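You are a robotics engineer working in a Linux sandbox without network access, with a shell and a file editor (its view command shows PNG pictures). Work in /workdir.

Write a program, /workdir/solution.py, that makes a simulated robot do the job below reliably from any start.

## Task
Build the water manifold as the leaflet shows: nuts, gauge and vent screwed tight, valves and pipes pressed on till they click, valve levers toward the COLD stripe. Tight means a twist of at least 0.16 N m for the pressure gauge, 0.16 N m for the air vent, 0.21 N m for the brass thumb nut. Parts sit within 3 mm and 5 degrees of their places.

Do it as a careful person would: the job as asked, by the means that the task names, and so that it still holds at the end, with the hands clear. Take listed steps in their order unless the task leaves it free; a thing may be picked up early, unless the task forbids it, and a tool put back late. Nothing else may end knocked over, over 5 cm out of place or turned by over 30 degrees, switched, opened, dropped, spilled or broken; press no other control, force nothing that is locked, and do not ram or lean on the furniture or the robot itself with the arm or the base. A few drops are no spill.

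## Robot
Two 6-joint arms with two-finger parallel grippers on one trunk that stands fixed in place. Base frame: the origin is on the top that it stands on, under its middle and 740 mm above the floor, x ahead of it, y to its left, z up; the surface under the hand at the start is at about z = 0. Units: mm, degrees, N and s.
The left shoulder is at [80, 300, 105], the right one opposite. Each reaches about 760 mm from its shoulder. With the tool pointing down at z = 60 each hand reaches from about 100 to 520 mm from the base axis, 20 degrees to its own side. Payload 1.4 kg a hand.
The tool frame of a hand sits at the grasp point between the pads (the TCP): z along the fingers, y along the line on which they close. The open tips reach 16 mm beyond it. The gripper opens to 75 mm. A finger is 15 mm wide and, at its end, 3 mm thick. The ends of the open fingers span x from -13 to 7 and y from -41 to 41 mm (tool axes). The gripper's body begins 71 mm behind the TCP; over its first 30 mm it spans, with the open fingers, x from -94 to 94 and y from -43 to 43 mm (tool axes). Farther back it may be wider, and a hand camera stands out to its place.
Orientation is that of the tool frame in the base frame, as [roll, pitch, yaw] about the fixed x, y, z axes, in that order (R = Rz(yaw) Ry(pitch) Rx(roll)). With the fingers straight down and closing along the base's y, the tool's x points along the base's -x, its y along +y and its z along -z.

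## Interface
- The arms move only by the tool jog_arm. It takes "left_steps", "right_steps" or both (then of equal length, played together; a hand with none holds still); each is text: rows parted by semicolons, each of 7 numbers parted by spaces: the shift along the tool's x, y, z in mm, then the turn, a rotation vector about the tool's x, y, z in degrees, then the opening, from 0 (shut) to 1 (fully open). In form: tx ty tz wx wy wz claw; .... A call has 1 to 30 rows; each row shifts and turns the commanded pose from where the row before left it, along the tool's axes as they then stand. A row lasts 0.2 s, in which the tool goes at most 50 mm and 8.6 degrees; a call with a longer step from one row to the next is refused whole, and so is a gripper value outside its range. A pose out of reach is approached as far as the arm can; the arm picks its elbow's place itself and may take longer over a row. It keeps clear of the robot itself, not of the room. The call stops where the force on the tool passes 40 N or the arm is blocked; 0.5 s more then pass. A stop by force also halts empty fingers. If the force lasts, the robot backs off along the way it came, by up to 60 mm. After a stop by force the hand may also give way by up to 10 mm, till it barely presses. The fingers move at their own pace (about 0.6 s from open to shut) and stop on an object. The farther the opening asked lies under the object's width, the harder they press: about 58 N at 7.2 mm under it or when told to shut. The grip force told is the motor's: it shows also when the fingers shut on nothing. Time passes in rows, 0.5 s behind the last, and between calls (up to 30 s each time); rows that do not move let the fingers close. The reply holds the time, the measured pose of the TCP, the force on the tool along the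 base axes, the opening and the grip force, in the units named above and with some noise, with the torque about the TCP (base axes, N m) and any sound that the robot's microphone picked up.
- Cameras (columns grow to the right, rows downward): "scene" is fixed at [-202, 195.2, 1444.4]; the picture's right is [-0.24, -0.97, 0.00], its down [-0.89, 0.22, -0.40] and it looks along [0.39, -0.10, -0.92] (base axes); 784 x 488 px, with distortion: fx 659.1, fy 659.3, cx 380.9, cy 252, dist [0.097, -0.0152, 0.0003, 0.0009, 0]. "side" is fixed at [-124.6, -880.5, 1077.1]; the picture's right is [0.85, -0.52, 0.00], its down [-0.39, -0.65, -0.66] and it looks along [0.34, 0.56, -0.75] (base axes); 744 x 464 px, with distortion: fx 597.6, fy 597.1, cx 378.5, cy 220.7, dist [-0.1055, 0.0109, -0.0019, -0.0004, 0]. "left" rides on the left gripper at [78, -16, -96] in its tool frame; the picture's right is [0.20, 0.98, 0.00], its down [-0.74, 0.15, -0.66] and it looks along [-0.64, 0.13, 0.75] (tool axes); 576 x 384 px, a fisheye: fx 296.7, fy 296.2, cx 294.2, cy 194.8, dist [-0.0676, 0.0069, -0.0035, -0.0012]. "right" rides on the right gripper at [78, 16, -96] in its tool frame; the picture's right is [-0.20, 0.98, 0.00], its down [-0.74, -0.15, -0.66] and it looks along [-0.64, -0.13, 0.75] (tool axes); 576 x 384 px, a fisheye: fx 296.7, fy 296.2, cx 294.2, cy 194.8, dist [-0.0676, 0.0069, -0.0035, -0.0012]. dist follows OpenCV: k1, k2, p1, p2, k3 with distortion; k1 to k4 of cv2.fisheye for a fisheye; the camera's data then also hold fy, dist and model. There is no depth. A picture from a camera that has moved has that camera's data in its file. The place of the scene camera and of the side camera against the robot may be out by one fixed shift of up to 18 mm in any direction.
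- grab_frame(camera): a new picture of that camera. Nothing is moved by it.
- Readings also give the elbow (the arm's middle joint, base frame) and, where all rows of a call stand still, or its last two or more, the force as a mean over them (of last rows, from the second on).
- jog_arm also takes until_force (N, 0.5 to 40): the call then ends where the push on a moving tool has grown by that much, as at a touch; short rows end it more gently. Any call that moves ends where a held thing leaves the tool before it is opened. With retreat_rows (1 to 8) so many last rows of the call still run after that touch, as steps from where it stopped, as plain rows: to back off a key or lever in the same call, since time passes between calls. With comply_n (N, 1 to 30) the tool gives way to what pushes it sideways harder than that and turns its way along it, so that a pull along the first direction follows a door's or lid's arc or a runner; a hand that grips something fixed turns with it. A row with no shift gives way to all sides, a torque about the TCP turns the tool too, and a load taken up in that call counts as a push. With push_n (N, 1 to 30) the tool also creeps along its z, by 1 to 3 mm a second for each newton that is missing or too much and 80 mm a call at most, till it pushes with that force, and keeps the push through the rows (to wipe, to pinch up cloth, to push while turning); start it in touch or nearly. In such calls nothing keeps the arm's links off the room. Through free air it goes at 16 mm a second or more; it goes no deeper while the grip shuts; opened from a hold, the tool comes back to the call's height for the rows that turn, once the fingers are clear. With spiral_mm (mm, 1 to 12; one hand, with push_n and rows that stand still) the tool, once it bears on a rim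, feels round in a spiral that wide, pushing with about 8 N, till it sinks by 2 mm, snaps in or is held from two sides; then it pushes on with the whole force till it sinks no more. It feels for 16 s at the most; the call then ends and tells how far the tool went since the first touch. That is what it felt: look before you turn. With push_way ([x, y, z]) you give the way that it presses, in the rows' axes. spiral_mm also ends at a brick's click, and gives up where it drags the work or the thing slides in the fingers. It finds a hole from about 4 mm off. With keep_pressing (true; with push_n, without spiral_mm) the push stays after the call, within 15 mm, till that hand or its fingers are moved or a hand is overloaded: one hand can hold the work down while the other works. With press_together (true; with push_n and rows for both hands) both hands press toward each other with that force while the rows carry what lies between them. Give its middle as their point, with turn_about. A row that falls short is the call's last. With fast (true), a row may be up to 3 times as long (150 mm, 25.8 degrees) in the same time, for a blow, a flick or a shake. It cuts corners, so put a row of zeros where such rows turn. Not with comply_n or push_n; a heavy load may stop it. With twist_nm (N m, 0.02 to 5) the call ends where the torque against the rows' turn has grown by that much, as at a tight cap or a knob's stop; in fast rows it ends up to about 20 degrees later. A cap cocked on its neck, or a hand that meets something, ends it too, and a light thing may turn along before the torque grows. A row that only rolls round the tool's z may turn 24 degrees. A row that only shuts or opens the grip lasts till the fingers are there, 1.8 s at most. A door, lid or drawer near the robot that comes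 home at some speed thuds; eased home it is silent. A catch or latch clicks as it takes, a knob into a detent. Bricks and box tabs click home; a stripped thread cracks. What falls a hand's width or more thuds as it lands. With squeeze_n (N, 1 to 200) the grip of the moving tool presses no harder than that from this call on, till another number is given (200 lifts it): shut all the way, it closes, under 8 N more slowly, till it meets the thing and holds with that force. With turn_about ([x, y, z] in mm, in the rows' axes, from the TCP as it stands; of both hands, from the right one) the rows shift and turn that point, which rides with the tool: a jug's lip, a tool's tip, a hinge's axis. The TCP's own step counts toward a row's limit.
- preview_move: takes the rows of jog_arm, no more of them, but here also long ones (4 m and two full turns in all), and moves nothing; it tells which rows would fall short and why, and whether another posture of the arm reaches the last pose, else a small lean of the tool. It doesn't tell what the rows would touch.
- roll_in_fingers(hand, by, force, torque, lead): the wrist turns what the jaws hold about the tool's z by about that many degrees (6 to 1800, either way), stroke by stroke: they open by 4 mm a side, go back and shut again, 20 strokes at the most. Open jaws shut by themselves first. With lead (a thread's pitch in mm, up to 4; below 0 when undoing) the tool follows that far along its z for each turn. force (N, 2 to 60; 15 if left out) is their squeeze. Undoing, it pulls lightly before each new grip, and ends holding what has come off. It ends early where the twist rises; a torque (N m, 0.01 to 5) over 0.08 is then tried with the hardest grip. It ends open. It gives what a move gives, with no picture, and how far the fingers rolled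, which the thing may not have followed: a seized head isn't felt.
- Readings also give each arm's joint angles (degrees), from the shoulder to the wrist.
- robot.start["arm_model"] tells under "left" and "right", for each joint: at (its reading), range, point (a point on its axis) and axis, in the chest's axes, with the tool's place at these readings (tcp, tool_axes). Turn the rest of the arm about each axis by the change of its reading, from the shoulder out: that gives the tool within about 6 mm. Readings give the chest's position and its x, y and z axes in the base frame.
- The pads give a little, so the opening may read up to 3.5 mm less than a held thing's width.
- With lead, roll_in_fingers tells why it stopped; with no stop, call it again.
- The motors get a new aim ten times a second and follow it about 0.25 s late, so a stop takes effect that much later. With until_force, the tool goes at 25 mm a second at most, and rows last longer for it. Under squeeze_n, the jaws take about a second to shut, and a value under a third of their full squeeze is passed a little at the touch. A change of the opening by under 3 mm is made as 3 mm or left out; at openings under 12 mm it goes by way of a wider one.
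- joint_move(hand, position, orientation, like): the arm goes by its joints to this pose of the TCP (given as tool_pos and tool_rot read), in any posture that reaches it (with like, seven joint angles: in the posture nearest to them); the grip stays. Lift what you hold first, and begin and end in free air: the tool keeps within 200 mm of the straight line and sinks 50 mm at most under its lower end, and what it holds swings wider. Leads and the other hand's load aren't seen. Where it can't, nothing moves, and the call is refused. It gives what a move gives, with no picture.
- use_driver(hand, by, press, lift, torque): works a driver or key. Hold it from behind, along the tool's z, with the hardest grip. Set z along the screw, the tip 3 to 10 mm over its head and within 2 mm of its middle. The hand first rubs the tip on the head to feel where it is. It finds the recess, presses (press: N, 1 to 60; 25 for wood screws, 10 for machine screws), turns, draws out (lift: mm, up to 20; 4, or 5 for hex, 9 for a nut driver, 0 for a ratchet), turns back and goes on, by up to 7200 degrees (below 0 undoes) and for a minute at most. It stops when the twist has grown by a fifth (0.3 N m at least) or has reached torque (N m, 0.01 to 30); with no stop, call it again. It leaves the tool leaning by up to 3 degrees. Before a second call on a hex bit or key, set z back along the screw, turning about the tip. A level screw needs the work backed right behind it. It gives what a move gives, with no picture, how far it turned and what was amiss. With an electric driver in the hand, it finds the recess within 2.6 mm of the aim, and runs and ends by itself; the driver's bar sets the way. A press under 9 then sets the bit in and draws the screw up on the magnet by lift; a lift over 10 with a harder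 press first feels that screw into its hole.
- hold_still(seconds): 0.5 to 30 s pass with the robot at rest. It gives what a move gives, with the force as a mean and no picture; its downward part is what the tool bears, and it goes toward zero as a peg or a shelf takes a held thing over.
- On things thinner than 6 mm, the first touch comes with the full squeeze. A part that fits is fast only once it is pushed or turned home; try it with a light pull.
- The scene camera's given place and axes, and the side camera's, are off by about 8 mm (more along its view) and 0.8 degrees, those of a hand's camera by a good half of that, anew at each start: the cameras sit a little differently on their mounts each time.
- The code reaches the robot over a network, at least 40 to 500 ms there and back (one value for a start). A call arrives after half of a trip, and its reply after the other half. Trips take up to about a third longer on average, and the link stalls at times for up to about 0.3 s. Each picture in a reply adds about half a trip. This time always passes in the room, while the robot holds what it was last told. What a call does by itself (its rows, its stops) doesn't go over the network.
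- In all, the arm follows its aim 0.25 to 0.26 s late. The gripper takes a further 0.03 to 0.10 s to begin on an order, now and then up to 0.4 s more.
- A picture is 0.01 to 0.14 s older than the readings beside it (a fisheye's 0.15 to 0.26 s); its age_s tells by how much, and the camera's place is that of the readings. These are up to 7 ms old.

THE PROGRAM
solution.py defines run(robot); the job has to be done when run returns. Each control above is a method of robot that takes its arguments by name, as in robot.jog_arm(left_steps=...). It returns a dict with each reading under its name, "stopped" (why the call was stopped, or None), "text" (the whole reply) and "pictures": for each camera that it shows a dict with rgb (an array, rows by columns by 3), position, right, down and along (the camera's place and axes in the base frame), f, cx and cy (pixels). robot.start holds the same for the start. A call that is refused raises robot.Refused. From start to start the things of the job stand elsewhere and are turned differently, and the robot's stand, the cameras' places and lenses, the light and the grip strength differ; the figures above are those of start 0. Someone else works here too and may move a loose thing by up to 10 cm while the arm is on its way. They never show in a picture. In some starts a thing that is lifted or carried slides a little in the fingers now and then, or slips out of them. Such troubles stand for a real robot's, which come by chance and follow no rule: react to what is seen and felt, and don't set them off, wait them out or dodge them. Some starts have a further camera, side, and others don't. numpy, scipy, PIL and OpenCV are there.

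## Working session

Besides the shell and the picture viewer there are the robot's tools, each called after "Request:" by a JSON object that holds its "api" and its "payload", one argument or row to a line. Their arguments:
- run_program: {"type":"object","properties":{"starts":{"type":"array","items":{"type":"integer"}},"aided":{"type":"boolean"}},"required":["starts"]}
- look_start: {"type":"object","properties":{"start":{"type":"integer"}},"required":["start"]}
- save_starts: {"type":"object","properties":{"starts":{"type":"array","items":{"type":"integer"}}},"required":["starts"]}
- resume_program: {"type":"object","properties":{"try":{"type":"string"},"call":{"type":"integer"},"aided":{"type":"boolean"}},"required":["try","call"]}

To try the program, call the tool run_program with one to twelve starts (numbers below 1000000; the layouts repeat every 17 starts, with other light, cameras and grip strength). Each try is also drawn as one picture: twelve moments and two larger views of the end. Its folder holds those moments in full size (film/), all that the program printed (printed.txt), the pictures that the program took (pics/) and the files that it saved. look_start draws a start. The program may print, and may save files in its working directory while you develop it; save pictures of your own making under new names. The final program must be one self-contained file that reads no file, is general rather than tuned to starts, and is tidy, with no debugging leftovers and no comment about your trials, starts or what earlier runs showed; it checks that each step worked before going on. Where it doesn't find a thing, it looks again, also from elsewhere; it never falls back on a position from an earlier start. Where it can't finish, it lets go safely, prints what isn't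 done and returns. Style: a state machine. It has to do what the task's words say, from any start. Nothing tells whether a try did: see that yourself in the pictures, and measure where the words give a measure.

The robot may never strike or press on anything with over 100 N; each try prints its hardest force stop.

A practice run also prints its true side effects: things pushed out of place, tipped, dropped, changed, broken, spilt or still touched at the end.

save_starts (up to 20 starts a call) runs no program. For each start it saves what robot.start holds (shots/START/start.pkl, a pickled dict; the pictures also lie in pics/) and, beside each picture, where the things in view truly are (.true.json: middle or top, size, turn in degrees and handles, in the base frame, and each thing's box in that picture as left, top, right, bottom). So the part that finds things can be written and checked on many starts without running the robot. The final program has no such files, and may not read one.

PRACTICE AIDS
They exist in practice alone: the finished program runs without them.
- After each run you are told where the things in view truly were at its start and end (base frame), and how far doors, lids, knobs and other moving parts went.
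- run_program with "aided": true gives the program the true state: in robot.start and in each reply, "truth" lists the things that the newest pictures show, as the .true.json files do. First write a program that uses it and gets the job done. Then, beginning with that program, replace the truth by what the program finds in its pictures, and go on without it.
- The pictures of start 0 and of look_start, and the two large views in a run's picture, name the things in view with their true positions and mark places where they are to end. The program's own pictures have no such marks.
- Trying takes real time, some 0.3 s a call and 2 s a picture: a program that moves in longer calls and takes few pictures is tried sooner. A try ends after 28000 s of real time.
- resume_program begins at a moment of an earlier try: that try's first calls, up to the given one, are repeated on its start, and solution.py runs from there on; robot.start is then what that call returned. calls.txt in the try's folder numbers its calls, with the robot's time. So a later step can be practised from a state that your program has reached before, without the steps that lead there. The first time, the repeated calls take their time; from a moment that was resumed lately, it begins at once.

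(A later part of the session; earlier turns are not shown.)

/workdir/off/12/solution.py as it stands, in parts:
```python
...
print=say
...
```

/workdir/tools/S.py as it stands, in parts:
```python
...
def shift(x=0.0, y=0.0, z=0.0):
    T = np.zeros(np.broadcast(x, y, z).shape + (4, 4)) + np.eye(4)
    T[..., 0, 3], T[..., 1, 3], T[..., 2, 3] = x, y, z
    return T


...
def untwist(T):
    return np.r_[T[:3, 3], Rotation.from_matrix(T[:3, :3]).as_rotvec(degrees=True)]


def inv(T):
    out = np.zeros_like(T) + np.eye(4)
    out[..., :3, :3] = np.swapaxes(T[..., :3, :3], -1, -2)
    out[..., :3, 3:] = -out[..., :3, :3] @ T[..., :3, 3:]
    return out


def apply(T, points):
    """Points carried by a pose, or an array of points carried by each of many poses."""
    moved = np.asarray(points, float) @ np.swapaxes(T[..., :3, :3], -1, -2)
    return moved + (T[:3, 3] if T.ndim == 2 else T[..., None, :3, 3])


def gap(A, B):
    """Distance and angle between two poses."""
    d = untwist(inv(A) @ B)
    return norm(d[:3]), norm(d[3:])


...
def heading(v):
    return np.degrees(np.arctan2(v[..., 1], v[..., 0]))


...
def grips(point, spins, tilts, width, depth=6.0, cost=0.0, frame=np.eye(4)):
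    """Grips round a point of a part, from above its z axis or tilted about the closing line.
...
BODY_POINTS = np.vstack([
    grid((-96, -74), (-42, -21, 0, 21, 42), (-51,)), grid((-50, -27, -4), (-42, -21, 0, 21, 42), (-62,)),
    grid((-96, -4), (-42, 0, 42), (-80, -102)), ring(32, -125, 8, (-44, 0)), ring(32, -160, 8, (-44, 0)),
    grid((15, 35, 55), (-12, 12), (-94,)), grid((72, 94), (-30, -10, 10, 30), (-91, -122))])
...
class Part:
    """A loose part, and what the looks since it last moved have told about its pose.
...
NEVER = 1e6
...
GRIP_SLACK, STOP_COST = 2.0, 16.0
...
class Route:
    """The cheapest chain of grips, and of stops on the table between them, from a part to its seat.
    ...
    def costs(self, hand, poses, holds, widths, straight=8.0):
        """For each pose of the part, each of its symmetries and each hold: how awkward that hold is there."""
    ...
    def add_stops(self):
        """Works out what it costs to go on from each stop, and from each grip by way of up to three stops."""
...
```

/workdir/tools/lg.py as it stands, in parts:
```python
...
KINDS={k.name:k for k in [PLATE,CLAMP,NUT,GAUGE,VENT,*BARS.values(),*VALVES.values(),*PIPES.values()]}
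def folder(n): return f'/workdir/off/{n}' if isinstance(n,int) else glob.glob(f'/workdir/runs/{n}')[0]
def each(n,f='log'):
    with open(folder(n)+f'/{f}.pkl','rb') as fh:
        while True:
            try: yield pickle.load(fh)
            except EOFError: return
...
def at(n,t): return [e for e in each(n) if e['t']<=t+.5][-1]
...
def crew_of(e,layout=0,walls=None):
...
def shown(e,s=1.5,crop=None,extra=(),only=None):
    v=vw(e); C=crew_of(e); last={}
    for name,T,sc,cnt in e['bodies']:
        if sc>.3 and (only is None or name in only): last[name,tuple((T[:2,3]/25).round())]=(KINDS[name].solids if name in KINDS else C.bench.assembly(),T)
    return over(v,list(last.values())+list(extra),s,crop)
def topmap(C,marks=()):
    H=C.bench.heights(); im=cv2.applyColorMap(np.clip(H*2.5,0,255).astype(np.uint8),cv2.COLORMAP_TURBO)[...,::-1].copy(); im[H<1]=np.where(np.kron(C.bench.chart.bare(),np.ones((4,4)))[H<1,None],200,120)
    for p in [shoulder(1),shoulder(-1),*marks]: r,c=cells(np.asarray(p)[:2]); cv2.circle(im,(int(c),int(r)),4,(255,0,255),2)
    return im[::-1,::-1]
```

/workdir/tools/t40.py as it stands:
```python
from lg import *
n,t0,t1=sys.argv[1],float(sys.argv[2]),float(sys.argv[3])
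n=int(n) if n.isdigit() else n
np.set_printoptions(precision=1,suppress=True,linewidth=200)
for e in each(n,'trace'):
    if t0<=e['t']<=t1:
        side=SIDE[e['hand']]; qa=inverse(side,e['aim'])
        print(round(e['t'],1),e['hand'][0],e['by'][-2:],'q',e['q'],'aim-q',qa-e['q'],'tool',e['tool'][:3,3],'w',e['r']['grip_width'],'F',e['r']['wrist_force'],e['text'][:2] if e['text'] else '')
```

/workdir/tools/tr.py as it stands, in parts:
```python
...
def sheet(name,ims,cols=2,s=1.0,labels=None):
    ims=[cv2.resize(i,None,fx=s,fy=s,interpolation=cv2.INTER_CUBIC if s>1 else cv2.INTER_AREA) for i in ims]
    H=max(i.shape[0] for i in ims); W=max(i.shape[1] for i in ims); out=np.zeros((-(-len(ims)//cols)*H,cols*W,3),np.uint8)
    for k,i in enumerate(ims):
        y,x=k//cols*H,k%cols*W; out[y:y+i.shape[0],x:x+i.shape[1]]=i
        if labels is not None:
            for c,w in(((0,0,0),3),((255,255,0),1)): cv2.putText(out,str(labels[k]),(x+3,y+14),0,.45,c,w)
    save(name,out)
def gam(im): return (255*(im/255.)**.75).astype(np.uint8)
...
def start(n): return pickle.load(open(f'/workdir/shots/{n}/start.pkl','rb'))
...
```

```bash
cd /workdir && cat src/02_arm.py src/05_terrain.py; sed -n 1,150p src/09_planning.py
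```

```text
# -------------------------------------------------------------------------------- kinematics

SIDE = {"left": 1, "right": -1}
LIMITS = np.array([[-148, 173], [-88, 118], [2, 175], [-88, 88], [2, 178], [-118, 118]], float)
UPPER_ARM, FOREARM, FOREARM_BEND = 264.0, np.hypot(245, 60), np.degrees(np.arctan2(60, 245))
WRIST_LINK = 73.9
TOOL = np.array([44.0, 0.0, 166.3])
MAST = np.array([-15.0, 0.0])
HOME = np.array([0.0, 25.0, 75.0, 81.0, 90.0, 0.0])
LINK_MASSES = ((1, 1.3, (0, 0, 130)), (2, 1.0, (-50, 0, 130)), (3, 0.45, (0, 0, 50)),
               (4, 0.4, (0, 0, 20)), (5, 0.75, (5, 0, 75)))


def shoulder(side):
    return np.array([60.0, 300.0 * side, 105.0])


def link_frames(side, q):
    """The poses of the six links and of the tool."""
    q = np.moveaxis(np.asarray(q, float), -1, 0)
    steps = (shift(*shoulder(side)) @ turn("z", -side * q[0]),
             shift(20) @ turn("y", q[1]),
             shift(z=UPPER_ARM) @ turn("y", q[2]),
             shift(-60, 0, 245) @ turn("y", q[3]),
             shift(z=WRIST_LINK) @ turn("x", -side * (q[4] - 90)),
             turn("z", -side * q[5]),
             shift(*TOOL))
    return list(itertools.accumulate(steps, np.matmul))


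def forward(side, q):
    return link_frames(side, q)[-1]


def inverse(side, T):
    """The joint angles for tool poses; NaN where they are out of reach."""
    wrist = T[..., :3, 3] - T[..., :3, :3] @ TOOL - shoulder(side)
    azimuth = heading(wrist)
    R = turn("z", -azimuth) @ T
    lean = -np.degrees(np.arcsin(np.clip(R[..., 1, 2], -1, 1)))
    pitch = np.arctan2(R[..., 0, 2], R[..., 2, 2]) % (2 * np.pi)
    roll = heading((turn("x", -lean) @ turn("y", -np.degrees(pitch)) @ R)[..., 0])
    r = norm(wrist[..., :2]) - 20 - WRIST_LINK * np.sin(pitch)
    h = wrist[..., 2] - WRIST_LINK * np.cos(pitch)
    cosine = (r * r + h * h - UPPER_ARM ** 2 - FOREARM ** 2) / (2 * UPPER_ARM * FOREARM)
    bend = np.arccos(np.where(np.abs(cosine) <= 1, cosine, np.nan))
    q2 = np.degrees(np.arctan2(r, h)
                    - np.arctan2(FOREARM * np.sin(bend), UPPER_ARM + FOREARM * np.cos(bend)))
    q3 = np.degrees(bend) + FOREARM_BEND
    return np.stack([-side * azimuth, q2, q3, np.degrees(pitch) - q2 - q3,
                     90 - side * lean, -side * roll], -1)


def margin(q):
    """How far the joints are from their nearest limit."""
    return np.nan_to_num(np.minimum(q - LIMITS[:, 0], LIMITS[:, 1] - q).min(-1), nan=-99.0)


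def joint_axes(side, frames):
    signs = (-side, 1, 1, 1, -side, -side)
    return np.array([s * F[:3, k] for F, k, s in zip(frames, (2, 1, 1, 1, 0, 2), signs)])


def jacobian(side, q, point):
    """For each joint, how a point of the tool moves (m) and turns when that joint turns by 1 rad."""
    frames = link_frames(side, q)
    axes, pivots = joint_axes(side, frames), np.array([F[:3, 3] for F in frames[:6]])
    return np.c_[np.cross(axes, (apply(frames[6], point) - pivots) / 1000), axes]


def gravity_torque(side, q):
    frames = link_frames(side, q)
    axes, pivots = joint_axes(side, frames), np.array([F[:3, 3] for F in frames[:6]])
    torque = np.zeros(6)
    for link, mass, centre in LINK_MASSES:
        arm = (apply(frames[link], centre) - pivots)[:link + 1] / 1000
        torque[:link + 1] += 9.81 * mass * (arm[:, 1] * -axes[:link + 1, 0]
                                            + arm[:, 0] * axes[:link + 1, 1])
    return torque


class Arm:
    """An arm as it truly is: its joints' zeros, its stand and its tool's length are a little off."""

    USUAL = np.array([-0.15, 0.25, -0.2, 0, -0.2, 0.15, 0, 0.8, 1.8, 0, -0.65, -1.4])
    SPREAD = np.array([0.35, 0.6, 0.45, 2.3, 0.8, 1.8, 1.5, 1.2, 1.5, 0.4, 0.55, 0.7])
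    FLEX = np.array([0, 0.02, 0.13, 0, 0, 0])
    PLAY = np.array([0.13, 0, 0, 0.14, 0.14, 0.14])

    def __init__(self, side, errors=USUAL):
        self.side, self.tip = side, shift(z=errors[11])
        self.zeros = errors[:6] + self.sag(HOME, 0.0)
        tilt = turned_about(shoulder(side), np.r_[errors[9:11], 0])
        astray = tilt @ forward(side, HOME + self.zeros) @ self.tip - forward(side, HOME)
        self.stand = shift(*(errors[6:9] * [1, side, 1] - astray[:3, 3])) @ tilt
        self.offsets, self.wariness = errors[:6], 0.0

    def sag(self, q, slack):
        """How far the links lie from their motors; slack is the first joint's, from -1 to 1."""
        torque = gravity_torque(self.side, q)
        return self.FLEX * torque + self.PLAY * np.r_[slack, np.tanh(torque[1:] / 0.1)]

    def frames(self, q):
        """World poses of the links and the tool for many joint readings, good for planning."""
        return [self.stand @ F for F in link_frames(self.side, q + self.zeros)]

    def solve(self, T):
        """Joint readings for many world poses of the tool, good for planning."""
        return inverse(self.side, inv(self.stand) @ T @ inv(self.tip)) - self.zeros

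    def room(self, q):
        """How far the joints are from their nearest limit, or the wrist from meeting the forearm."""
        return np.fmin(margin(q), 92.5 - self.offsets[3] - 0.1 * q[..., 1] - q[..., 3])

    def reach(self, T):
        return self.room(self.solve(T))

    def tool(self, q, slack=0.0):
        return self.stand @ forward(self.side, q + self.offsets + self.sag(q, slack)) @ self.tip

    def exact(self, T, slack=0.0):
        q = self.solve(T)
        return q + self.zeros - self.offsets - self.sag(q, slack)


# ------------------------------------------------------------------- obstacles and free paths

CELL = 2.5
CORNER = np.array([-250.0, -1100.0])
MAP_SHAPE = (440, 840)
TALL = 2000.0
TIGHT, NEAR, WIDE, ROOMY = range(4)
MARGINS = (2.5, 7.5, 15.0, 45.0)
HEADROOM = (1.5, 1.5, 10.0, 35.0)
PARKED = np.array([0.0, -35.0, 95.0, -15.0, 90.0, 0.0])
BODY_POINTS = np.vstack([
    grid((-96, -74), (-42, -21, 0, 21, 42), (-51,)), grid((-50, -27, -4), (-42, -21, 0, 21, 42), (-62,)),
    grid((-96, -4), (-42, 0, 42), (-80, -102)), ring(32, -125, 8, (-44, 0)), ring(32, -160, 8, (-44, 0)),
    grid((15, 35, 55), (-12, 12), (-94,)), grid((72, 94), (-30, -10, 10, 30), (-91, -122))])
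BODY_BERTHS, FINGER_BERTH = np.interp(BODY_POINTS[:, 0], (-70, -4, 15), (72, 65, 48)), 44.0


def cells(xy):
    """Row and column of places in the maps."""
    index = ((xy - CORNER) / CELL + 0.5).astype(np.int32)
    return (np.clip(index[..., 0], 0, MAP_SHAPE[0] - 1), np.clip(index[..., 1], 0, MAP_SHAPE[1] - 1))


def map_places():
    return np.moveaxis(np.indices(MAP_SHAPE), 0, -1) * CELL + CORNER


def grown(heights, by):
    square, cross = np.ones((3, 3), np.uint8), cv2.getStructuringElement(cv2.MORPH_CROSS, (3, 3))
    for k in range(round(by / CELL)):
        heights = cv2.dilate(heights, square if k % 2 else cross)
    return heights


def height_map(bodies):
    pieces = [apply(T, piece) for solids, T in bodies for solid in solids for piece in solid.pieces]
    heights = np.zeros(MAP_SHAPE, np.float32)
    for P in sorted(pieces, key=lambda P: P[:, 2].max()):
        corners = ((P[:, 1::-1] - CORNER[::-1]) / CELL).round().astype(np.int32)
        cv2.fillConvexPoly(heights, cv2.convexHull(corners), max(float(P[:, 2].max()), 0.0))
    return heights


@functools.cache
def finger_points(opening):
    """Points all over both fingers, close enough together that no part fits between them."""
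    points = []
    for s in (-1, 1):
        corners = finger_corners(opening, s)
        for a, b, count in zip(corners, corners[1:], (1, 2, 1, 2, 2)):
            for section in np.linspace(a, b, count, endpoint=False):
                front, edge, back, _ = section
                steps = int(norm(edge - back) / 13) + 2
                points += [front, *np.linspace(edge, back, steps)]
        points += list(np.linspace(*corners[-1, 1:3], 5))
    return np.array(points)


class Terrain:
    """How high everything stands that one arm has to keep clear of.

    Long ways are to stay above the floor, for what has not been seen or has been moved since.
    """

    def __init__(self, heights, arm, floor):
        self.arm, self.maps = arm, []
        heights = heights.copy()
        self.add_column(heights, shoulder(-arm.side), 65)
        self.add_column(heights, MAST, 58)
        self.links = grown(heights, MARGINS[ROOMY])
        self.add_column(heights, shoulder(arm.side), 55, 110.0)
        for before, now in itertools.pairwise((0,) + MARGINS[:ROOMY]):
            heights = grown(heights, now - before)
            self.maps.append(heights)
        self.maps[WIDE:] = np.maximum(heights, floor), np.maximum(self.links, floor)

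    @staticmethod
    def add_column(heights, place, radius, top=TALL):
        row, column = cells(np.asarray(place, float)[:2])
        cv2.circle(heights, (int(column), int(row)), round(radius / CELL), top, -1)

    def clear(self, points, level):
        floor = self.maps[level][cells(points[..., :2])] + HEADROOM[level]
        return (points[..., 2] >= floor).all(-1)

    def admits(self, q, opening, level, load=None):
        """Which of many postures leave room for the arm, its fingers and the points it carries."""
        ok = self.arm.room(q) > 1.0
        frames = self.arm.frames(q[ok])
        elbow, wrist, roll, tool = frames[2], frames[3], frames[5], frames[6] @ self.arm.tip
        links = np.concatenate([apply(elbow, [(0, 0, 0), (-60, 0, 80), (-60, 0, 160)]),
                                apply(wrist, [(0, 0, 0)]), apply(roll, [(0, 0, 0)])], -2)
        free = self.clear(links, ROOMY) & self.clear(apply(tool, BODY_POINTS), max(level, NEAR))
        points = finger_points(opening) if load is None else np.vstack([finger_points(opening), load])
        free[free] = self.clear(apply(tool[free], points), level)
        folded = free & (norm(tool[:, :3, 3] - shoulder(self.arm.side)) < 420)
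        near = apply(inv(frames[1][folded]) @ tool[folded], np.vstack([BODY_POINTS, points]))
        near[..., 2] -= near[..., 2].clip(0, UPPER_ARM)
        berths = np.r_[BODY_BERTHS, np.full(len(points), FINGER_BERTH)] + self.arm.wariness
        free[folded] = (norm(near) > berths).all(-1)
        ok[ok] = free
        return ok


def raised(q, by, drawn_in=0.0):
    """The posture with the shoulder leaned back, which lifts the hand."""
    lifted = q + np.array([0, -by - drawn_in, drawn_in, 0, 0, 0])
    return np.clip(lifted, LIMITS[:, 0] + 3, LIMITS[:, 1] - 3) if by or drawn_in else q


JOINT_SWEEP = np.array([8.0, 8.0, 7.0, 4.5, 3.5, 3.0])


def travel_cost(a, b):
    return norm((a - b) * JOINT_SWEEP)


def close_set(waypoints):
    return np.vstack([np.linspace(a, b, int(travel_cost(a, b) / 6) + 3)
                      for a, b in itertools.pairwise(waypoints)])


def ways_up(arm, q):
    """Postures above a given one: straight up where the arm can, else leaning out or drawn back."""
    side, tool = arm.side, forward(arm.side, q)
    across = np.cross(UP, unit((tool[:3, 3] - shoulder(side)) * [1, 1, 0]))
    found = [q]
    for height in (25, 50, 85, 130, 190):
        options = inverse(side, np.array([shift(z=height) @ turned_about(tool[:3, 3], -lean * across) @ tool
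                                          for lean in (0, 5, 10, 18, 30)]))
        found += list(options[arm.room(options) > 2][:1])
    return found + [raised(q, *lift) for lift in ((8, 0), (18, 0), (32, 0), (48, 0), (12, 20), (25, 35))]


def find_path(terrain, start, goal, opening, load=None, may_escape=True):
    """Joint waypoints from start to goal, or None. Margins narrow only close to both ends."""
    for zones in (((70, 1e9, WIDE), (35, 70, NEAR), (12, 35, TIGHT)),
                  ((170, 1e9, WIDE), (80, 170, NEAR), (25, 80, TIGHT))):
        path = search_path(terrain, start, goal, opening, load, zones)
        if path is not None:
            return path
    above = ways_up(terrain.arm, start)[2]
    if may_escape and not terrain.admits(start[None], opening, WIDE, load)[0]:
        path = find_path(terrain, above, goal, opening, load, False)
    return path and [start, *path]


def search_path(terrain, start, goal, opening, load, zones):
    known = {}

    def free(a, b):
        key = (a.tobytes(), b.tobytes())
        if key not in known:
            q = np.linspace(a, b, int(travel_cost(a, b) / 12) + 2)
            away = np.minimum(travel_cost(q, start), travel_cost(q, goal))
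            known[key] = all(terrain.admits(q[(away > low) & (away <= high)], opening, level, load).all()
                             for low, high, level in zones)
        return known[key]

    def cost(path):
        return sum(travel_cost(a, b) for a, b in itertools.pairwise(path))

    exits = [q for q in ways_up(terrain.arm, start) if free(start, q)]
    entries = [q for q in ways_up(terrain.arm, goal) if free(q, goal)]
    for path in sorted(([start, a, b, goal] for a in exits for b in entries), key=cost):
        if free(path[1], path[2]):
            return path
    chance = np.random.default_rng(len(known))
    stops = np.clip(raised((start + goal) / 2, 25) + chance.normal(0, 1, (400, 6)) * [30, 25, 30, 30, 30, 60],
                    LIMITS[:, 0] + 3, LIMITS[:, 1] - 3)
    stops = stops[terrain.admits(stops, opening, WIDE, load)]
    for stop in sorted(stops, key=lambda q: cost([start, q, goal]))[:60]:
        before = next((a for a in exits if free(a, stop)), None)
        after = None if before is None else next((b for b in entries if free(stop, b)), None)
        if after is not None:
            return [start, before, stop, after, goal]
    return None


# -------------------------------------------------------------------- choosing grips and stops

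NEVER = 1e6
WIDE_GAP, NARROW_GAP = 20, 10
GRIP_SLACK, STOP_COST = 2.0, 16.0
SKEWS = np.array([0 * UP, *(yaw * UP + roll for yaw in (-24, -12, 0, 12, 24) for roll in (0 * UP, *ring(13, 0, 6)))])
FINGERTIP = np.array([0.5, 0.0, 16.0])


def tilt_of(tools):
    return angle_between(tools[..., :3, 2], -UP)


def top_of(kind, poses):
    return apply(poses, kind.hull)[..., 2].max(-1)


def opening_for(width, room):
    return min(round(width + room), FULL_OPENING)


def lifted(tools, by):
    """Tool poses moved up the way that keeps a part between the fingers."""
    closing = tools[..., :3, 1]
    way = unit(UP - closing * closing[..., 2:]) * np.asarray(by)[..., None]
    return shift(*np.moveaxis(way, -1, 0)) @ tools


def leaned(arm, tools):
    """Tool poses leaned outward a little, where the arm would not reach them otherwise."""
    poses = tools.reshape(-1, 4, 4).copy()
    across = np.cross(UP, unit((poses[:, :3, 3] - shoulder(arm.side)) * [1, 1, 0]))
    short = np.arange(len(poses))
    for _ in range(4):
        short = short[arm.reach(poses[short]) < 3]
        if len(short):
            poses[short, :3, :3] = (Rotation.from_rotvec(-3.5 * across[short], degrees=True).as_matrix()
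                                    @ poses[short, :3, :3])
    return poses.reshape(tools.shape)


def hovering(arm, tools, tops):
    """Poses above tool poses in which the fingertips are clear of parts of these heights."""
    return leaned(arm, lifted(tools, np.clip(tops + 8 - apply(tools, [FINGERTIP])[..., 0, 2], 18, 45)))


def pose_costs(terrain, tools, widths, tops, straight):
    """How awkward it is to open and shut the fingers round parts at many tool poses.

    From there the tool has to rise by the length straight without leaning, and on over the part's top.
    """
    shape, tools, arm = tools.shape[:-2], tools.reshape(-1, 4, 4), terrain.arm
    costs = np.full(len(tools), NEVER)
    index = np.flatnonzero((tools[:, 2, 2] < -0.4) & (np.abs(tools[:, 2, 1]) < 0.86))
    index = index[arm.reach(tools[index]) > 2.5]
    tools, widths, tops = tools[index], *(np.broadcast_to(each, shape).ravel()[index] for each in (widths, tops))
    q = arm.solve(tools)
    room = np.minimum(arm.room(q), arm.reach(lifted(tools, straight)))
    reached = (room > 2.5) & (arm.reach(hovering(arm, tools, tops)) > 2.5)
    for width in np.unique(widths):
        k = np.flatnonzero(reached & (widths == width))
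        k = k[terrain.admits(q[k], opening_for(width, NARROW_GAP), TIGHT)]
        costs[index[k]] = (8 * ~terrain.admits(q[k], opening_for(width, WIDE_GAP), TIGHT)
                           + 4 * ~terrain.admits(q[k], opening_for(width, WIDE_GAP), NEAR)
                           + 8 * np.exp(-room[k] / 6) + 5 * np.exp((14 - q[k, 2]) / 20)
                           + tilt_of(tools[k]) / 12 + np.interp(np.abs(tools[k, 2, 1]), (0, 0.3, 0.4), (0, 3.6, 40)))
    return costs.reshape(shape)


def widest_opening(terrain, tool, width, rooms=(WIDE_GAP, 15, NARROW_GAP, 7)):
    """As wide an opening round a part as its surroundings allow."""
    q = terrain.arm.solve(tool[None])
    return opening_for(width, next((room for room in rooms if terrain.admits(q, opening_for(width, room), TIGHT)[0]),
                                   rooms[-1]))


def longest_arc(terrain, seat, hold, width, top, straight):
    """The longest clockwise sweep of a hold round the axis of a seat: its first angle and its span."""
    angles = np.arange(0, -720, -5.0)
    tools = seat @ turn("z", angles) @ hold
    free = pose_costs(terrain, tools, width, top, straight) < NEVER
    free[1:] &= np.abs(np.diff(terrain.arm.solve(tools)[:, 5])) < 30
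    spans = [5.0 * (np.argmin(np.r_[free[first:], False]) - 1) for first in range(72)]
    return angles[np.argmax(spans)], max(spans)


def stop_places(bench, part):
    """How much bare table there is round each place, and some roomy places near the plate and a part."""
    free = (bench.heights([part])[::CHART_STEP, ::CHART_STEP] < 1) & bench.chart.bare()
    room = cv2.distanceTransform(np.pad(free, 1).astype(np.uint8), cv2.DIST_L2, 5)[1:-1, 1:-1] * CHART_STEP * CELL
    merit = np.minimum(room, 100) - 0.12 * norm(CHART - bench.plate[:3, 3]) - 0.04 * norm(CHART - part.centre)
    reach = shoulder_range(CHART)
    merit[(room < 40) | (reach < 170) | (reach > 480) | (CHART[..., 0] < 90)] = -np.inf
    places = []
    while len(places) < 26 and merit.max() > -np.inf:
        places.append(CHART[np.unravel_index(merit.argmax(), merit.shape)])
        merit[norm(CHART - places[-1]) < 60] = -np.inf
    return room, places


class Route:
    """The cheapest chain of grips, and of stops on the table between them, from a part to its seat.

    A bold route pays no heed to small parts that lie in the fingers' way, and may brush other things.
    """

    def __init__(self, bench, hands, part, step, bold=False):
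        self.bench, self.hands, self.part, self.kind, self.step = bench, hands, part, part.kind, step
        self.bold = bold
        self.terrains = {hand: self.terrain(hand) for hand in hands}
        self.seat = bench.plate @ step.seat
        self.finish = {hand: self.seat_costs(hand, self.kind.grips, self.kind.widths).min(0)
                       + self.kind.grip_costs / 2 for hand in hands}
        self.onward, self.stops = dict(self.finish), None

    def terrain(self, hand):
        ignored = [part for part in self.bench.loose if part is self.part or self.bold and part.kind in SMALL_KINDS]
        return Terrain((self.bench.heights(ignored) - 4 * self.bold).clip(0), hand.arm, 0.0)

    def costs(self, hand, poses, holds, widths, straight=8.0):
        """For each pose of the part, each of its symmetries and each hold: how awkward that hold is there."""
        found = [np.zeros((0, len(self.kind.symmetries), len(holds)))]
        batch = max(1, 12000 // (len(self.kind.symmetries) * len(holds)))
        for some in (poses[first:first + batch] for first in range(0, len(poses), batch)):
            tools = some[:, None, None] @ self.kind.symmetries[:, None] @ holds
            found.append(pose_costs(self.terrains[hand], tools, widths, top_of(self.kind, some)[:, None, None],
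                                    straight))
            for failed, tool in self.bench.mishaps:
                if failed is hand:
                    found[-1] += 14 * (np.abs((tools - tool)[..., :3, :]) < (0.25, 0.25, 0.25, 15)).all((-1, -2))
        return np.concatenate(found)

    def grip_costs(self, hand, poses, straight=8.0):
        return self.costs(hand, poses, self.kind.grips, self.kind.widths, straight) + self.kind.grip_costs / 2

    def seat_costs(self, hand, holds, widths):
        costs = self.costs(hand, self.seat[None], holds, widths, self.step.joint.entry + 6)[0]
        tilts = tilt_of(self.seat @ self.kind.symmetries[:, None] @ holds)
        if self.step.joint.way == "screw":
            return np.max([np.roll(costs, k, 0) for k in range(3)], 0) + 0.9 * tilts
        if self.step.joint.way == "press":
            return costs + (0.25 if self.kind.round else 2.0) * np.maximum(tilts - 15, 0)
        return costs

    def add_stops(self):
        """Works out what it costs to go on from each stop, and from each grip by way of up to three stops."""
        room, places = stop_places(self.bench, self.part)
        stops = [np.zeros((0, 2, 4, 4))]
```

```bash
cd /workdir/tools && python - <<'E'
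from lg import *
n='015_start71'; ims=[];lab=[]
for t in (311,358,393,400):
    e=at(n,t); ims.append(gam(e['pic']['rgb'])); lab.append(f"{t} {e['tag']}")
    print(t,e['rack'][:3,3],[ (x['name'],x['centre']) for x in e['truth'] if 'rack' in x['name'] or 'gauge' in x['name']])
C=crew_of(at(n,311),71); m=topmap(C); ims.append(m[60:420,330:840]); lab.append('map')
im=cv2.imread(glob.glob(folder(n)+'/film/*')[0])[...,::-1]; print(sorted(os.listdir(folder(n)+'/film'))); 
ims.append(start(3)['pictures']['scene']['rgb'][50:434,208:784]); lab.append('scene')
sheet('a',ims,3,.9,lab)
E
```

```text
311 [ 398.86 -595.91   -6.65] [('pressure gauge', [450.0, -648.0, 26.0])]
358 [ 398.86 -595.91   -6.65] [('pressure gauge', [450.0, -648.0, 26.0])]
393 [ 398.86 -595.91   -6.65] [('pressure gauge', [452.0, -646.0, 26.0])]
400 [ 398.86 -595.91   -6.65] [('pressure gauge', [452.0, -646.0, 26.0])]
['00_0s.png', '01_27s.png', '02_56s.png', '03_85s.png', '04_116s.png', '05_157s.png', '06_200s.png', '07_252s.png', '08_316s.png', '09_387s.png', '10_495s.png', '11_603s.png']
```

View /workdir/v/a.png

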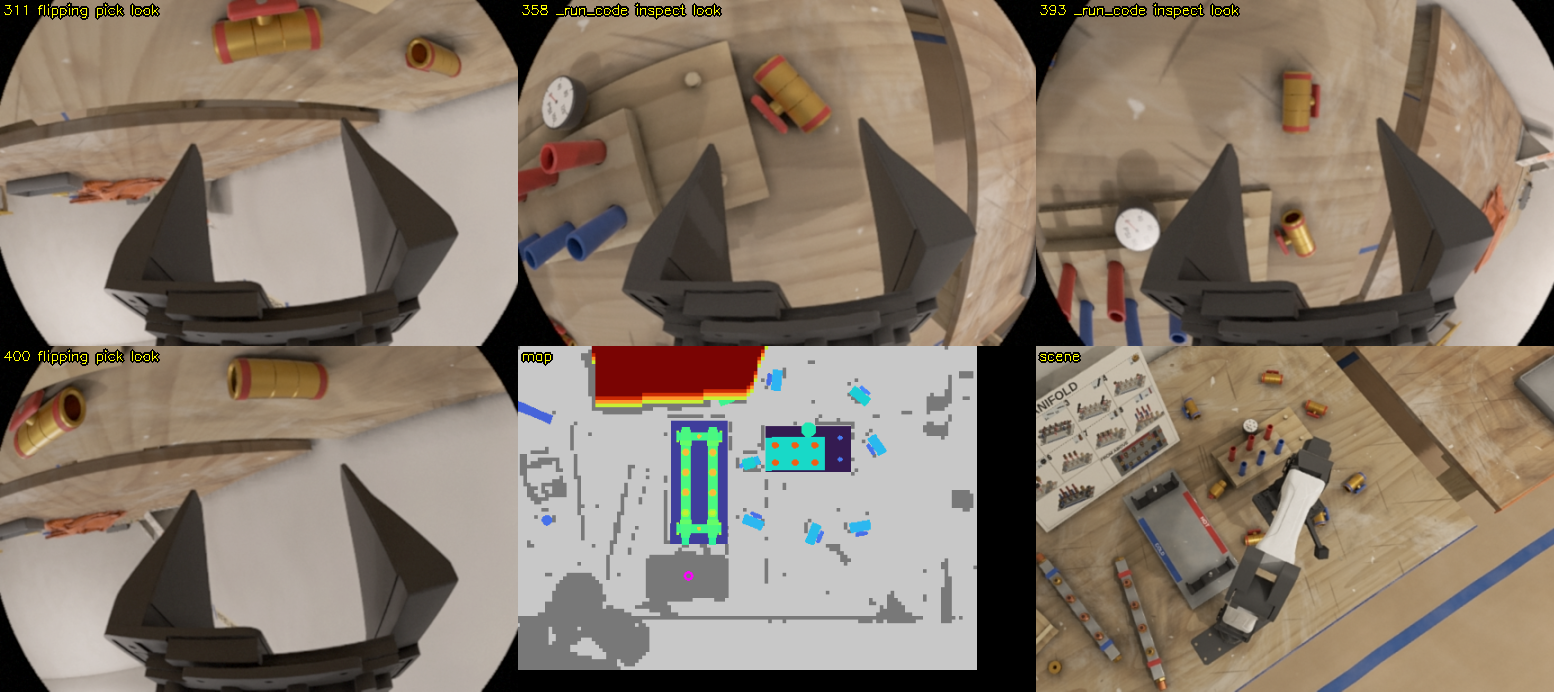

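View /workdir/runs/015_start71/film/08_316s.png

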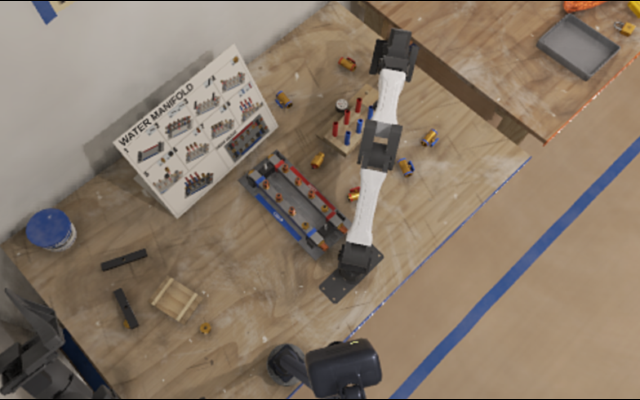

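```bash
cd /workdir/tools && python - <<'E'
from lg import *
n='015_start71'
for e in each(n):
    if 100<e['t']<600 and e['truth']:
        g=[(x['name'][:8],x['centre']) for x in e['truth'] if 'pipe' in x['name'] or 'gauge' in x['name']]
        if e['t']>270 and e['n']%2==0: print(round(e['t']),e['rack'][:3,3],round(heading(e['rack'][:3,0])),g)
for t in (316.4,318.6,369.1,303):
    e=min(each(n,'trace'),key=lambda e:abs(e['t']-t)); P=apply(e['tool'],BODY_POINTS); k=np.argsort(P[:,2])[:3]; print(e['t'],e['by'][-2:],e['r']['wrist_force'],e['r']['moment'],'tool',e['tool'][:3,3],'x',e['tool'][:3,0],P[k].round().tolist(),BODY_POINTS[k].tolist())
E
python t40.py 015_start71 296 308 | cut -c1-200
```

```text
288 [ 398.86 -595.91   -6.65] -90 [('pressure', [450.0, -648.0, 26.0]), ('red pipe', [396.0, -564.0, 48.0])]
311 [ 398.86 -595.91   -6.65] -90 [('pressure', [450.0, -648.0, 26.0]), ('red pipe', [396.0, -564.0, 48.0])]
332 [ 398.86 -595.91   -6.65] -90 [('pressure', [450.0, -648.0, 26.0]), ('red pipe', [397.0, -564.0, 48.0])]
354 [ 398.86 -595.91   -6.65] -90 [('pressure', [450.0, -648.0, 26.0]), ('red pipe', [397.0, -564.0, 48.0])]
379 [ 398.86 -595.91   -6.65] -90 [('pressure', [452.0, -646.0, 26.0]), ('red pipe', [398.0, -563.0, 48.0])]
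393 [ 398.86 -595.91   -6.65] -90 [('pressure', [452.0, -646.0, 26.0]), ('red pipe', [398.0, -563.0, 48.0])]
407 [ 398.86 -595.91   -6.65] -90 [('pressure', [434.0, -660.0, 26.0]), ('red pipe', [391.0, -571.0, 48.0])]
423 [ 398.86 -595.91   -6.65] -90 [('pressure', [434.0, -660.0, 26.0]), ('red pipe', [391.0, -571.0, 48.0])]
436 [ 398.86 -595.91   -6.65] -90 [('pressure', [434.0, -660.0, 26.0]), ('red pipe', [391.0, -571.0, 48.0])]
452 [ 398.86 -595.91   -6.65] -90 [('pressure', [434.0, -660.0, 26.0]), ('red pipe', [391.0, -571.0, 48.0])]
464 [ 398.86 -595.91   -6.65] -90 [('pressure', [434.0, -660.0, 26.0]), ('red pipe', [391.0, -571.0, 48.0])]
487 [ 398.86 -595.91   -6.65] -90 [('pressure', [434.0, -660.0, 26.0]), ('red pipe', [391.0, -571.0, 48.0])]
503 [ 398.86 -595.91   -6.65] -90 [('pressure', [434.0, -660.0, 26.0]), ('red pipe', [391.0, -571.0, 48.0])]
526 [ 398.86 -595.91   -6.65] -90 [('pressure', [434.0, -660.0, 26.0]), ('red pipe', [391.0, -571.0, 48.0])]
548 [ 398.86 -595.91   -6.65] -90 [('pressure', [434.0, -660.0, 26.0]), ('red pipe', [391.0, -571.0, 48.0])]
558 [ 398.86 -595.91   -6.65] -90 [('pressure', [434.0, -660.0, 26.0]), ('red pipe', [391.0, -571.0, 48.0])]
567 [ 398.86 -595.91   -6.65] -90 [('pressure', [434.0, -660.0, 26.0]), ('red pipe', [391.0, -571.0, 48.0])]
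578 [ 398.86 -595.91   -6.65] -90 [('pressure', [434.0, -660.0, 26.0]), ('red pipe', [391.0, -571.0, 48.0])]
583 [ 398.86 -595.91   -6.65] -90 [('pressure', [434.0, -660.0, 26.0]), ('red pipe', [391.0, -571.0, 48.0])]
588 [ 398.86 -595.91   -6.65] -90 [('pressure', [434.0, -660.0, 26.0]), ('red pipe', [391.0, -571.0, 48.0])]
316.4 ['take', 'settle'] [-1.8, -0.3, 13.5] [2.01, 0.74, 0.26] tool [ 417.47 -818.37   77.58] x [-0.39  0.58 -0.71] [[319.0, -727.0, 74.0], [336.0, -716.0, 74.0], [352.0, -705.0, 74.0]] [[94.0, -30.0, -91.0], [94.0, -10.0, -91.0], [94.0, 10.0, -91.0]]
318.6 ['take', 'glide'] [-0.9, -1.3, 19.4] [2.85, 1.14, 0.26] tool [ 420.07 -819.77   80.75] x [-0.37  0.57 -0.74] [[322.0, -729.0, 73.0], [338.0, -717.0, 73.0], [355.0, -706.0, 73.0]] [[94.0, -30.0, -91.0], [94.0, -10.0, -91.0], [94.0, 10.0, -91.0]]
369.1 ['take', 'glide'] [2.4, -6.0, 4.1] [0.44, 0.13, 0.36] tool [ 415.7  -814.6    30.48] x [-0.41  0.58 -0.7 ] [[366.0, -690.0, 29.0], [349.0, -701.0, 29.0], [333.0, -713.0, 30.0]] [[94.0, 30.0, -91.0], [94.0, 10.0, -91.0], [94.0, -10.0, -91.0]]
303.5 ['withdraw', 'relax'] [-8.0, 9.1, -1.2] [-0.04, -0.08, -0.02] tool [ 552.09 -775.05   43.74] x [-0.67  0.03 -0.74] [[435.0, -711.0, 25.0], [430.0, -730.0, 30.0], [424.0, -749.0, 34.0]] [[94.0, 30.0, -91.0], [94.0, 10.0, -91.0], [94.0, -10.0, -91.0]]
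296.8 r ['take', 'settle'] q [-45.   68.   28.8  34.1  79.5 -30.7] aim-q [ 0.2  0.6 -1.3  0.5  0.2  0.6] tool [ 546.3 -767.2   38. ] w 74.8 F [2.3, -3.8, 0.3] 
299.4 r ['take', 'settle'] q [-44.9  68.   27.3  34.6  79.3 -30.4] aim-q [ 0.2  0.6 -0.9  0.6  0.4  0.4] tool [ 548.6 -768.4   46.8] w 74.8 F [3.2, -3.0, 0.5] 
300.8 r ['take', 'glide'] q [-45.2  67.5  31.3  30.9  79.7 -30.5] aim-q [-0.3  1.1 -0.9  0.3 -0.  -0.5] tool [ 548.5 -770.2   34. ] w 74.8 F [-7.3, 6.5, -0.9] 
302.2 r ['take', 'set_opening'] q [-45.4  67.8  30.2  29.8  79.4 -31. ] aim-q [-0.2  0.8  0.2  1.4  0.3 -0.1] tool [ 552.6 -775.8   42.2] w 0.0 F [5.2, -3.8, 3.4] 
303.5 r ['withdraw', 'relax'] q [-45.3  67.7  29.7  30.5  79.3 -30.9] aim-q [-0.1  0.   0.5 -0.7  0.  -0. ] tool [ 552.1 -775.1   43.7] w 0.0 F [-8.0, 9.1, -1.2] 
305.0 r ['withdraw', 'set_opening'] q [-45.3  67.8  30.3  30.   79.4 -30.9] aim-q [-0.1 -0.  -0.1 -0.2  0.  -0. ] tool [ 552.  -775.1   40.6] w 75.0 F [-2.4, 2.5, -0.5] 
306.6 r ['withdraw', 'glide'] q [-45.3  66.6  28.2  34.   79.4 -30.3] aim-q [-0.1  1.1 -1.8  1.3  0.   0.2] tool [ 547.6 -770.2   57.3] w 75.0 F [-4.0, 5.0, -0.5] 
```

```bash
cd /workdir/tools && cat > t53.py <<'E'
from lg import *
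for n,t in (('015_start70',485),('015_start75',291),('015_start71',580)):
    e=at(n,t); C=crew_of(e,int(n[9:])); name,grasp,sc=e['hold']; kind=KINDS[name]; hand=C.busy
    part=Part(kind,e['tool']@grasp); R=Route(C.bench,C.hands,part,C.bench.steps[e['step']]); R.add_stops()
    k=min(range(len(kind.grips)),key=lambda k:sum(gap(kind.grips[k],inv(grasp)))); print(n,'grip',k,'dev',untwist(inv(kind.grips[k])@inv(grasp)),'w',e['width'],kind.widths[k],'stops',len(R.stops))
    for up in (0,2,4,7,10):
        hold=(inv(grasp)@shift(z=-GRIP_SLACK))[None]
        c=R.costs(hand,shift(z=up)@R.stops[:,0],hold,e['width'])[...,0]; print('  up',up,(c<NEVER).sum(),(c+R.stop_values[:,None]).min())
E
python t53.py; for a in "70 419 424" "72 362 366" "82 549 558" "76 335 343" "76 600 610" "69 796 803"; do set -- $a; echo "== $1"; python t40.py 015_start$1 $2 $3 | cut -c1-260; done
```

```text
015_start70 grip 129 dev [ 1.3   0.27  6.07 -1.1   0.58  0.01] w 37.2 38.5 stops 899
  up 0 0 1000019.1749392367
  up 2 97 45.128833402705766
  up 4 99 45.13070276753442
  up 7 99 45.13375812192002
  up 10 100 45.1371459447742
015_start75 grip 204 dev [ 5.99 -0.23  3.29 -0.09 -1.5  -0.55] w 55.4 56.0 stops 907
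  up 0 0 1000017.8245291794
  up 2 0 1000017.8245291794
  up 4 69 47.88396268090719
  up 7 69 47.8844032978016
  up 10 71 47.88486180505989
015_start71 grip 222 dev [-4.09 -2.45 -1.67 -6.83 -5.41  7.73] w 55.5 56.0 stops 840
  up 0 0 1000017.0897589518
  up 2 0 1000017.0897589518
  up 4 62 49.6321152119591
  up 7 62 49.63089928748318
  up 10 63 49.629736639806296
== 70
419.0 r ['go', 'follow'] q [101.8 -21.6 149.9  46.7 128.4 -97.5] aim-q [ 0.2 -0.4  1.  -0.8  1.4 -0.2] tool [ 162.2 -114.9   66.9] w 37.2 F [1.2, 0.3, 0.5] 
421.8 r ['set_down', 'settle'] q [103.5 -17.3 152.8  43.6 131.4 -95.4] aim-q [ 0.7  0.9  1.4 -0.9  1.8  0.9] tool [ 164.3 -121.    52.4] w 37.2 F [0.8, 1.4, 1.1] 
423.3 r ['_run_code', 'recover'] q [103.5 -17.1 152.8  43.6 131.4 -95.2] aim-q [ 0.6  0.8  1.5 -1.   1.8  0.7] tool [ 164.3 -121.    52.3] w 37.2 F [0.6, 0.9, -0.4] 
== 72
365.4 r ['go', 'follow'] q [ 99.5 -16.  137.7  58.5 125.8 -79.4] aim-q [ 0.4  0.3 -0.6 -0.3  1.2 -0.5] tool [ 156.7 -103.4   94.2] w 37.2 F [2.5, -3.6, -1.4] 
== 82
557.0 r ['go', 'follow'] q [-46.3 -16.6 126.7  77.2  91.1  34.5] aim-q [-0.3 -0.5  0.4  0.3  0.   0.6] tool [ 166.3 -377.6   98.1] w 75.1 F [3.6, -0.3, -0.7] 
== 76
337.1 r ['go', 'follow'] q [ -0.5 -35.4  95.4 -15.   89.7   0.3] aim-q [ 0.2 -0.1 -0.9 -0.4 -0.  -0.7] tool [ 304.3 -298.6  635.6] w 41.0 F [-0.7, 1.3, -2.5] 
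341.3 l ['go', 'follow'] q [-66.1 -22.5 133.2  72.   84.1  32.1] aim-q [-1.5  1.5  6.3 -4.4  0.9  0.8] tool [132.  413.7  83.4] w 74.8 F [-1.4, 0.3, -1.0] ['stops so far: 1', "stopped in row 18 (left hand): the arm was blocked (arm near the robot's body); the 
== 76
604.2 l ['go', 'follow'] q [ -1.1 -36.4  96.  -15.2  90.1   0.2] aim-q [ 0.9  0.9 -1.5 -0.1  0.3 -0.6] tool [264.3 303.6 652.8] w 48.1 F [0.1, -2.3, -1.8] ['stops so far: 1']
608.0 r ['go', 'follow'] q [  -3.2   45.9   50.5   81.6   88.7 -110.6] aim-q [-0.8  2.7 -7.3  3.8  0.3 -0.6] tool [ 541.1 -365.6   82.3] w 75.1 F [-3.7, 1.2, -0.9] ['stops so far: 1']
608.9 r ['follow', 'anchor'] q [  -3.2   45.9   50.5   81.6   88.8 -110.6] aim-q [-0.1  0.  -0.   0.  -0.1  0. ] tool [ 541.1 -365.9   82.6] w 75.1 F [-1.0, 0.1, -1.0] ['stops so far: 1']
== 69
797.5 r ['go', 'follow'] q [ 84.8 -13.8 143.4   1.9 132.4  35.6] aim-q [ 0.   0.7  0.4 -2.9 -0.1 -0.9] tool [189.9   4.2  77.3] w 28.8 F [1.2, -2.0, 0.3] 
799.4 r ['set_down', 'settle'] q [ 85.2 -12.7 144.1  -0.5 133.2  35.7] aim-q [ 1.8  3.8  4.8 -6.8  3.   0.8] tool [190.    6.6  73.1] w 28.8 F [1.0, -1.7, 0.3] ["right hand out of reach, approached as far as the arm can: row 1 (row 1: the arm would meet the ro
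800.4 r ['settle', 'anchor'] q [ 85.1 -12.6 144.2  -0.2 133.2  35.7] aim-q [ 0.1 -0.  -0.  -0.3  0.  -0. ] tool [189.8   5.6  72.2] w 28.8 F [0.1, -0.2, -0.7] 
801.8 r ['_run_code', 'recover'] q [ 85.1 -12.7 144.2  -0.3 133.1  35.5] aim-q [ 0.1  0.  -0.1 -0.2  0.1  0.1] tool [189.7   5.7  72.1] w 28.8 F [0.2, -0.5, -0.4] 
```

```bash
cd /workdir/tools && for a in "73 728 735" "73 751 758" "69 402 409" "69 428 435" "84 900 907" "76 664 668" "84 768 771" "84 801 804"; do set -- $a; echo "== $1"; python t40.py 015_start$1 $2 $3 | grep -v -E "withdraw" | sed -E 's/ +/ /g; s/stops so far: [0-9]//' | cut -c1-200; done; python - <<'E'
from lg import *
ims=[];lab=[]
for n,t in (('015_start73',728),('015_start73',740),('015_start73',750),('015_start73',772)):
    e=at(n,t); ims.append(shown(e,1.2)); lab.append(f"{n} {e['t']:.0f} {e['tag']}")
    print(e['rack'][:3,3],[ (x['name'],x['centre']) for x in e['truth'] if 'pipe' in x['name'] or 'vent' in x['name']])
sheet('a',ims,2,1,lab)
E
```

```text
== 73
728.5 r ['take', 'settle'] q [ 3.8 43.1 62.6 68.3 85.9 -32.9] aim-q [-0.1 2. -4.1 1.4 1.2 0. ] tool [ 500.4 -286.6 46.1] w 61.0 F [-5.3, -0.9, -0.9] 
730.9 r ['take', 'settle'] q [ 3.8 43.9 60.4 69.4 86.4 -32.9] aim-q [-0.2 2.1 -3.7 1.3 1.2 -0.2] tool [ 504.5 -287.2 49.5] w 61.0 F [1.3, 0.0, 0.3] 
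732.3 r ['take', 'glide'] q [ 3.4 43.8 63.6 65.6 87.4 -33.3] aim-q [-0.5 2.8 -0.9 -0.8 0.2 -0.7] tool [ 506.6 -291.3 35.7] w 60.9 F [1.5, 1.3, 9.6] 
== 73
752.8 r ['take', 'settle'] q [ 6.3 46.3 57.3 75.9 107.6 57.9] aim-q [-0.2 2.2 -4.2 1.3 1.4 -0.2] tool [ 499.6 -269.1 45.8] w 50.0 F [-2.8, -1.3, -0.5] 
753.9 r ['take', 'glide'] q [ 5.9 45.6 63.5 71.6 107.5 57. ] aim-q [-0.8 1. -2.1 -1.2 1.7 -0.6] tool [ 490.8 -271.6 24.3] w 50.0 F [6.8, 2.9, 6.3] 
755.1 r ['take', 'set_opening'] q [ 5.8 44.9 64.6 70.4 107.7 56.6] aim-q [-0.8 1.8 -3.2 -0. 1.5 -0.2] tool [ 491.5 -272.8 24.9] w 8.8 F [3.9, 2.5, 4.3] 
== 69
403.1 l ['take', 'settle'] q [-41.6 49.7 50.7 79.8 76.7 -0.6] aim-q [ 0.1 0.7 0.7 -0.4 0.4 0.1] tool [405.6 559.4 56.8] w 32.2 F [-0.1, 0.7, 1.1] 
404.8 l ['take', 'glide'] q [-40.7 55.1 46.5 82.3 77.2 0.2] aim-q [-0. 0.2 0.5 -0.3 0.1 0.2] tool [409.5 555.2 35.1] w 32.2 F [-8.4, -6.2, -3.2] 
406.0 l ['take', 'set_opening'] q [-40.8 55. 46.6 82.2 77.2 0.1] aim-q [ 0. 0.3 0.4 -0.1 0.1 0.2] tool [409.8 555.5 35.5] w 22.3 F [-2.6, -0.8, -1.3] 
== 69
428.0 l ['take', 'settle'] q [-39.2 25.9 91.6 37.6 82.8 -1.7] aim-q [-0.1 0.9 0.3 -0.5 -0. 0.2] tool [412.6 565.2 48.8] w 42.0 F [0.9, 2.4, 1.4] 
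430.6 l ['take', 'settle'] q [-39.4 26.2 91.6 37.5 82.4 -1.8] aim-q [-0. 0.9 0.2 -0.5 0.2 0.2] tool [413.2 564.2 47.1] w 42.0 F [-2.1, -1.7, -0.4] 
432.1 l ['take', 'glide'] q [-39.4 27.1 93.9 34.1 82.4 -1.8] aim-q [-0. 1.3 0.8 -1.4 0.2 0.2] tool [413.9 564.6 31.6] w 42.0 F [0.1, 0.4, 3.5] 
== 84
900.8 l ['go', 'follow'] q [43. 12.1 86.5 79.3 86.5 42.6] aim-q [-0.2 1.1 -2.6 0.6 0.4 0.2] tool [253.7 64.9 146.8] w 24.1 F [-2.8, 2.3, -2.8] 
903.9 l ['peck', 'settle'] q [44.6 15.1 89.8 76.6 88.5 44.7] aim-q [-0.2 1.1 -1. -0.5 1.4 0.5] tool [250.8 62.4 116.3] w 24.1 F [1.6, -0.3, 4.1] 
906.3 l ['peck', 'settle'] q [44.7 15.6 89. 76.5 89.3 45. ] aim-q [-0.3 1. -1. -0.5 1.2 0.2] tool [255. 60.7 116. ] w 24.1 F [0.7, 1.1, 3.5] 
== 76
665.1 r ['take', 'glide'] q [-52.1 8.4 127.2 51.8 126.9 -81.5] aim-q [-0.1 -0.9 -0.6 0.5 1.2 -0.4] tool [ 104.1 -576.8 50.3] w 28.4 F [0.0, -0.2, -2.3] ['']
666.9 r ['go', 'follow'] q [-42.5 -8.1 125.5 47.6 122.3 -75.5] aim-q [ 97.2 29.7 -21.9 -52.3 -49.5 62.8] tool [ 172.5 -574.6 115.8] w 0.0 F [0.3, 0.1, -1.4] ['', 'stopped in row 5 (right hand): the he
== 84
768.4 l ['take', 'glide'] q [ 53.4 -1.4 115.9 66.1 90.2 54.5] aim-q [-0.4 -1.1 0.3 -0.3 -0.1 -0.4] tool [169.1 91.8 81.3] w 24.1 F [-0.7, 0.3, -3.0] 
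== 84
801.2 r ['take', 'glide'] q [ 18.2 39.1 71.5 58.1 100.7 41.2] aim-q [ 0.4 -1.8 -2.4 1.1 0.2 0.4] tool [ 488.3 -164.3 34.2] w 37.2 F [0.0, -0.1, -2.6] 
803.9 r ['go', 'follow'] q [20. 27.4 78.1 57.9 98.6 32.5] aim-q [ 27.5 -55.2 63.9 -3.1 -25.1 -106.5] tool [ 460.6 -159.6 87.5] w 0.0 F [0.5, -0.2, -0.1] ['stopped in row 4 (right hand): the held thing
[ 420.4  -203.38   -0.71] [('air vent', [513.0, -289.0, 15.0]), ('red pipe tail', [439.0, -145.0, 48.0])]
[ 414.72 -201.73    0.68] [('air vent', [513.0, -289.0, 15.0]), ('red pipe tail', [439.0, -145.0, 48.0])]
[ 414.72 -201.73    0.68] [('air vent', [513.0, -289.0, 15.0]), ('red pipe tail', [439.0, -145.0, 48.0])]
[ 413.21 -201.77    0.53] [('air vent', [515.0, -299.0, 15.0]), ('red pipe tail', [439.0, -145.0, 48.0])]
```

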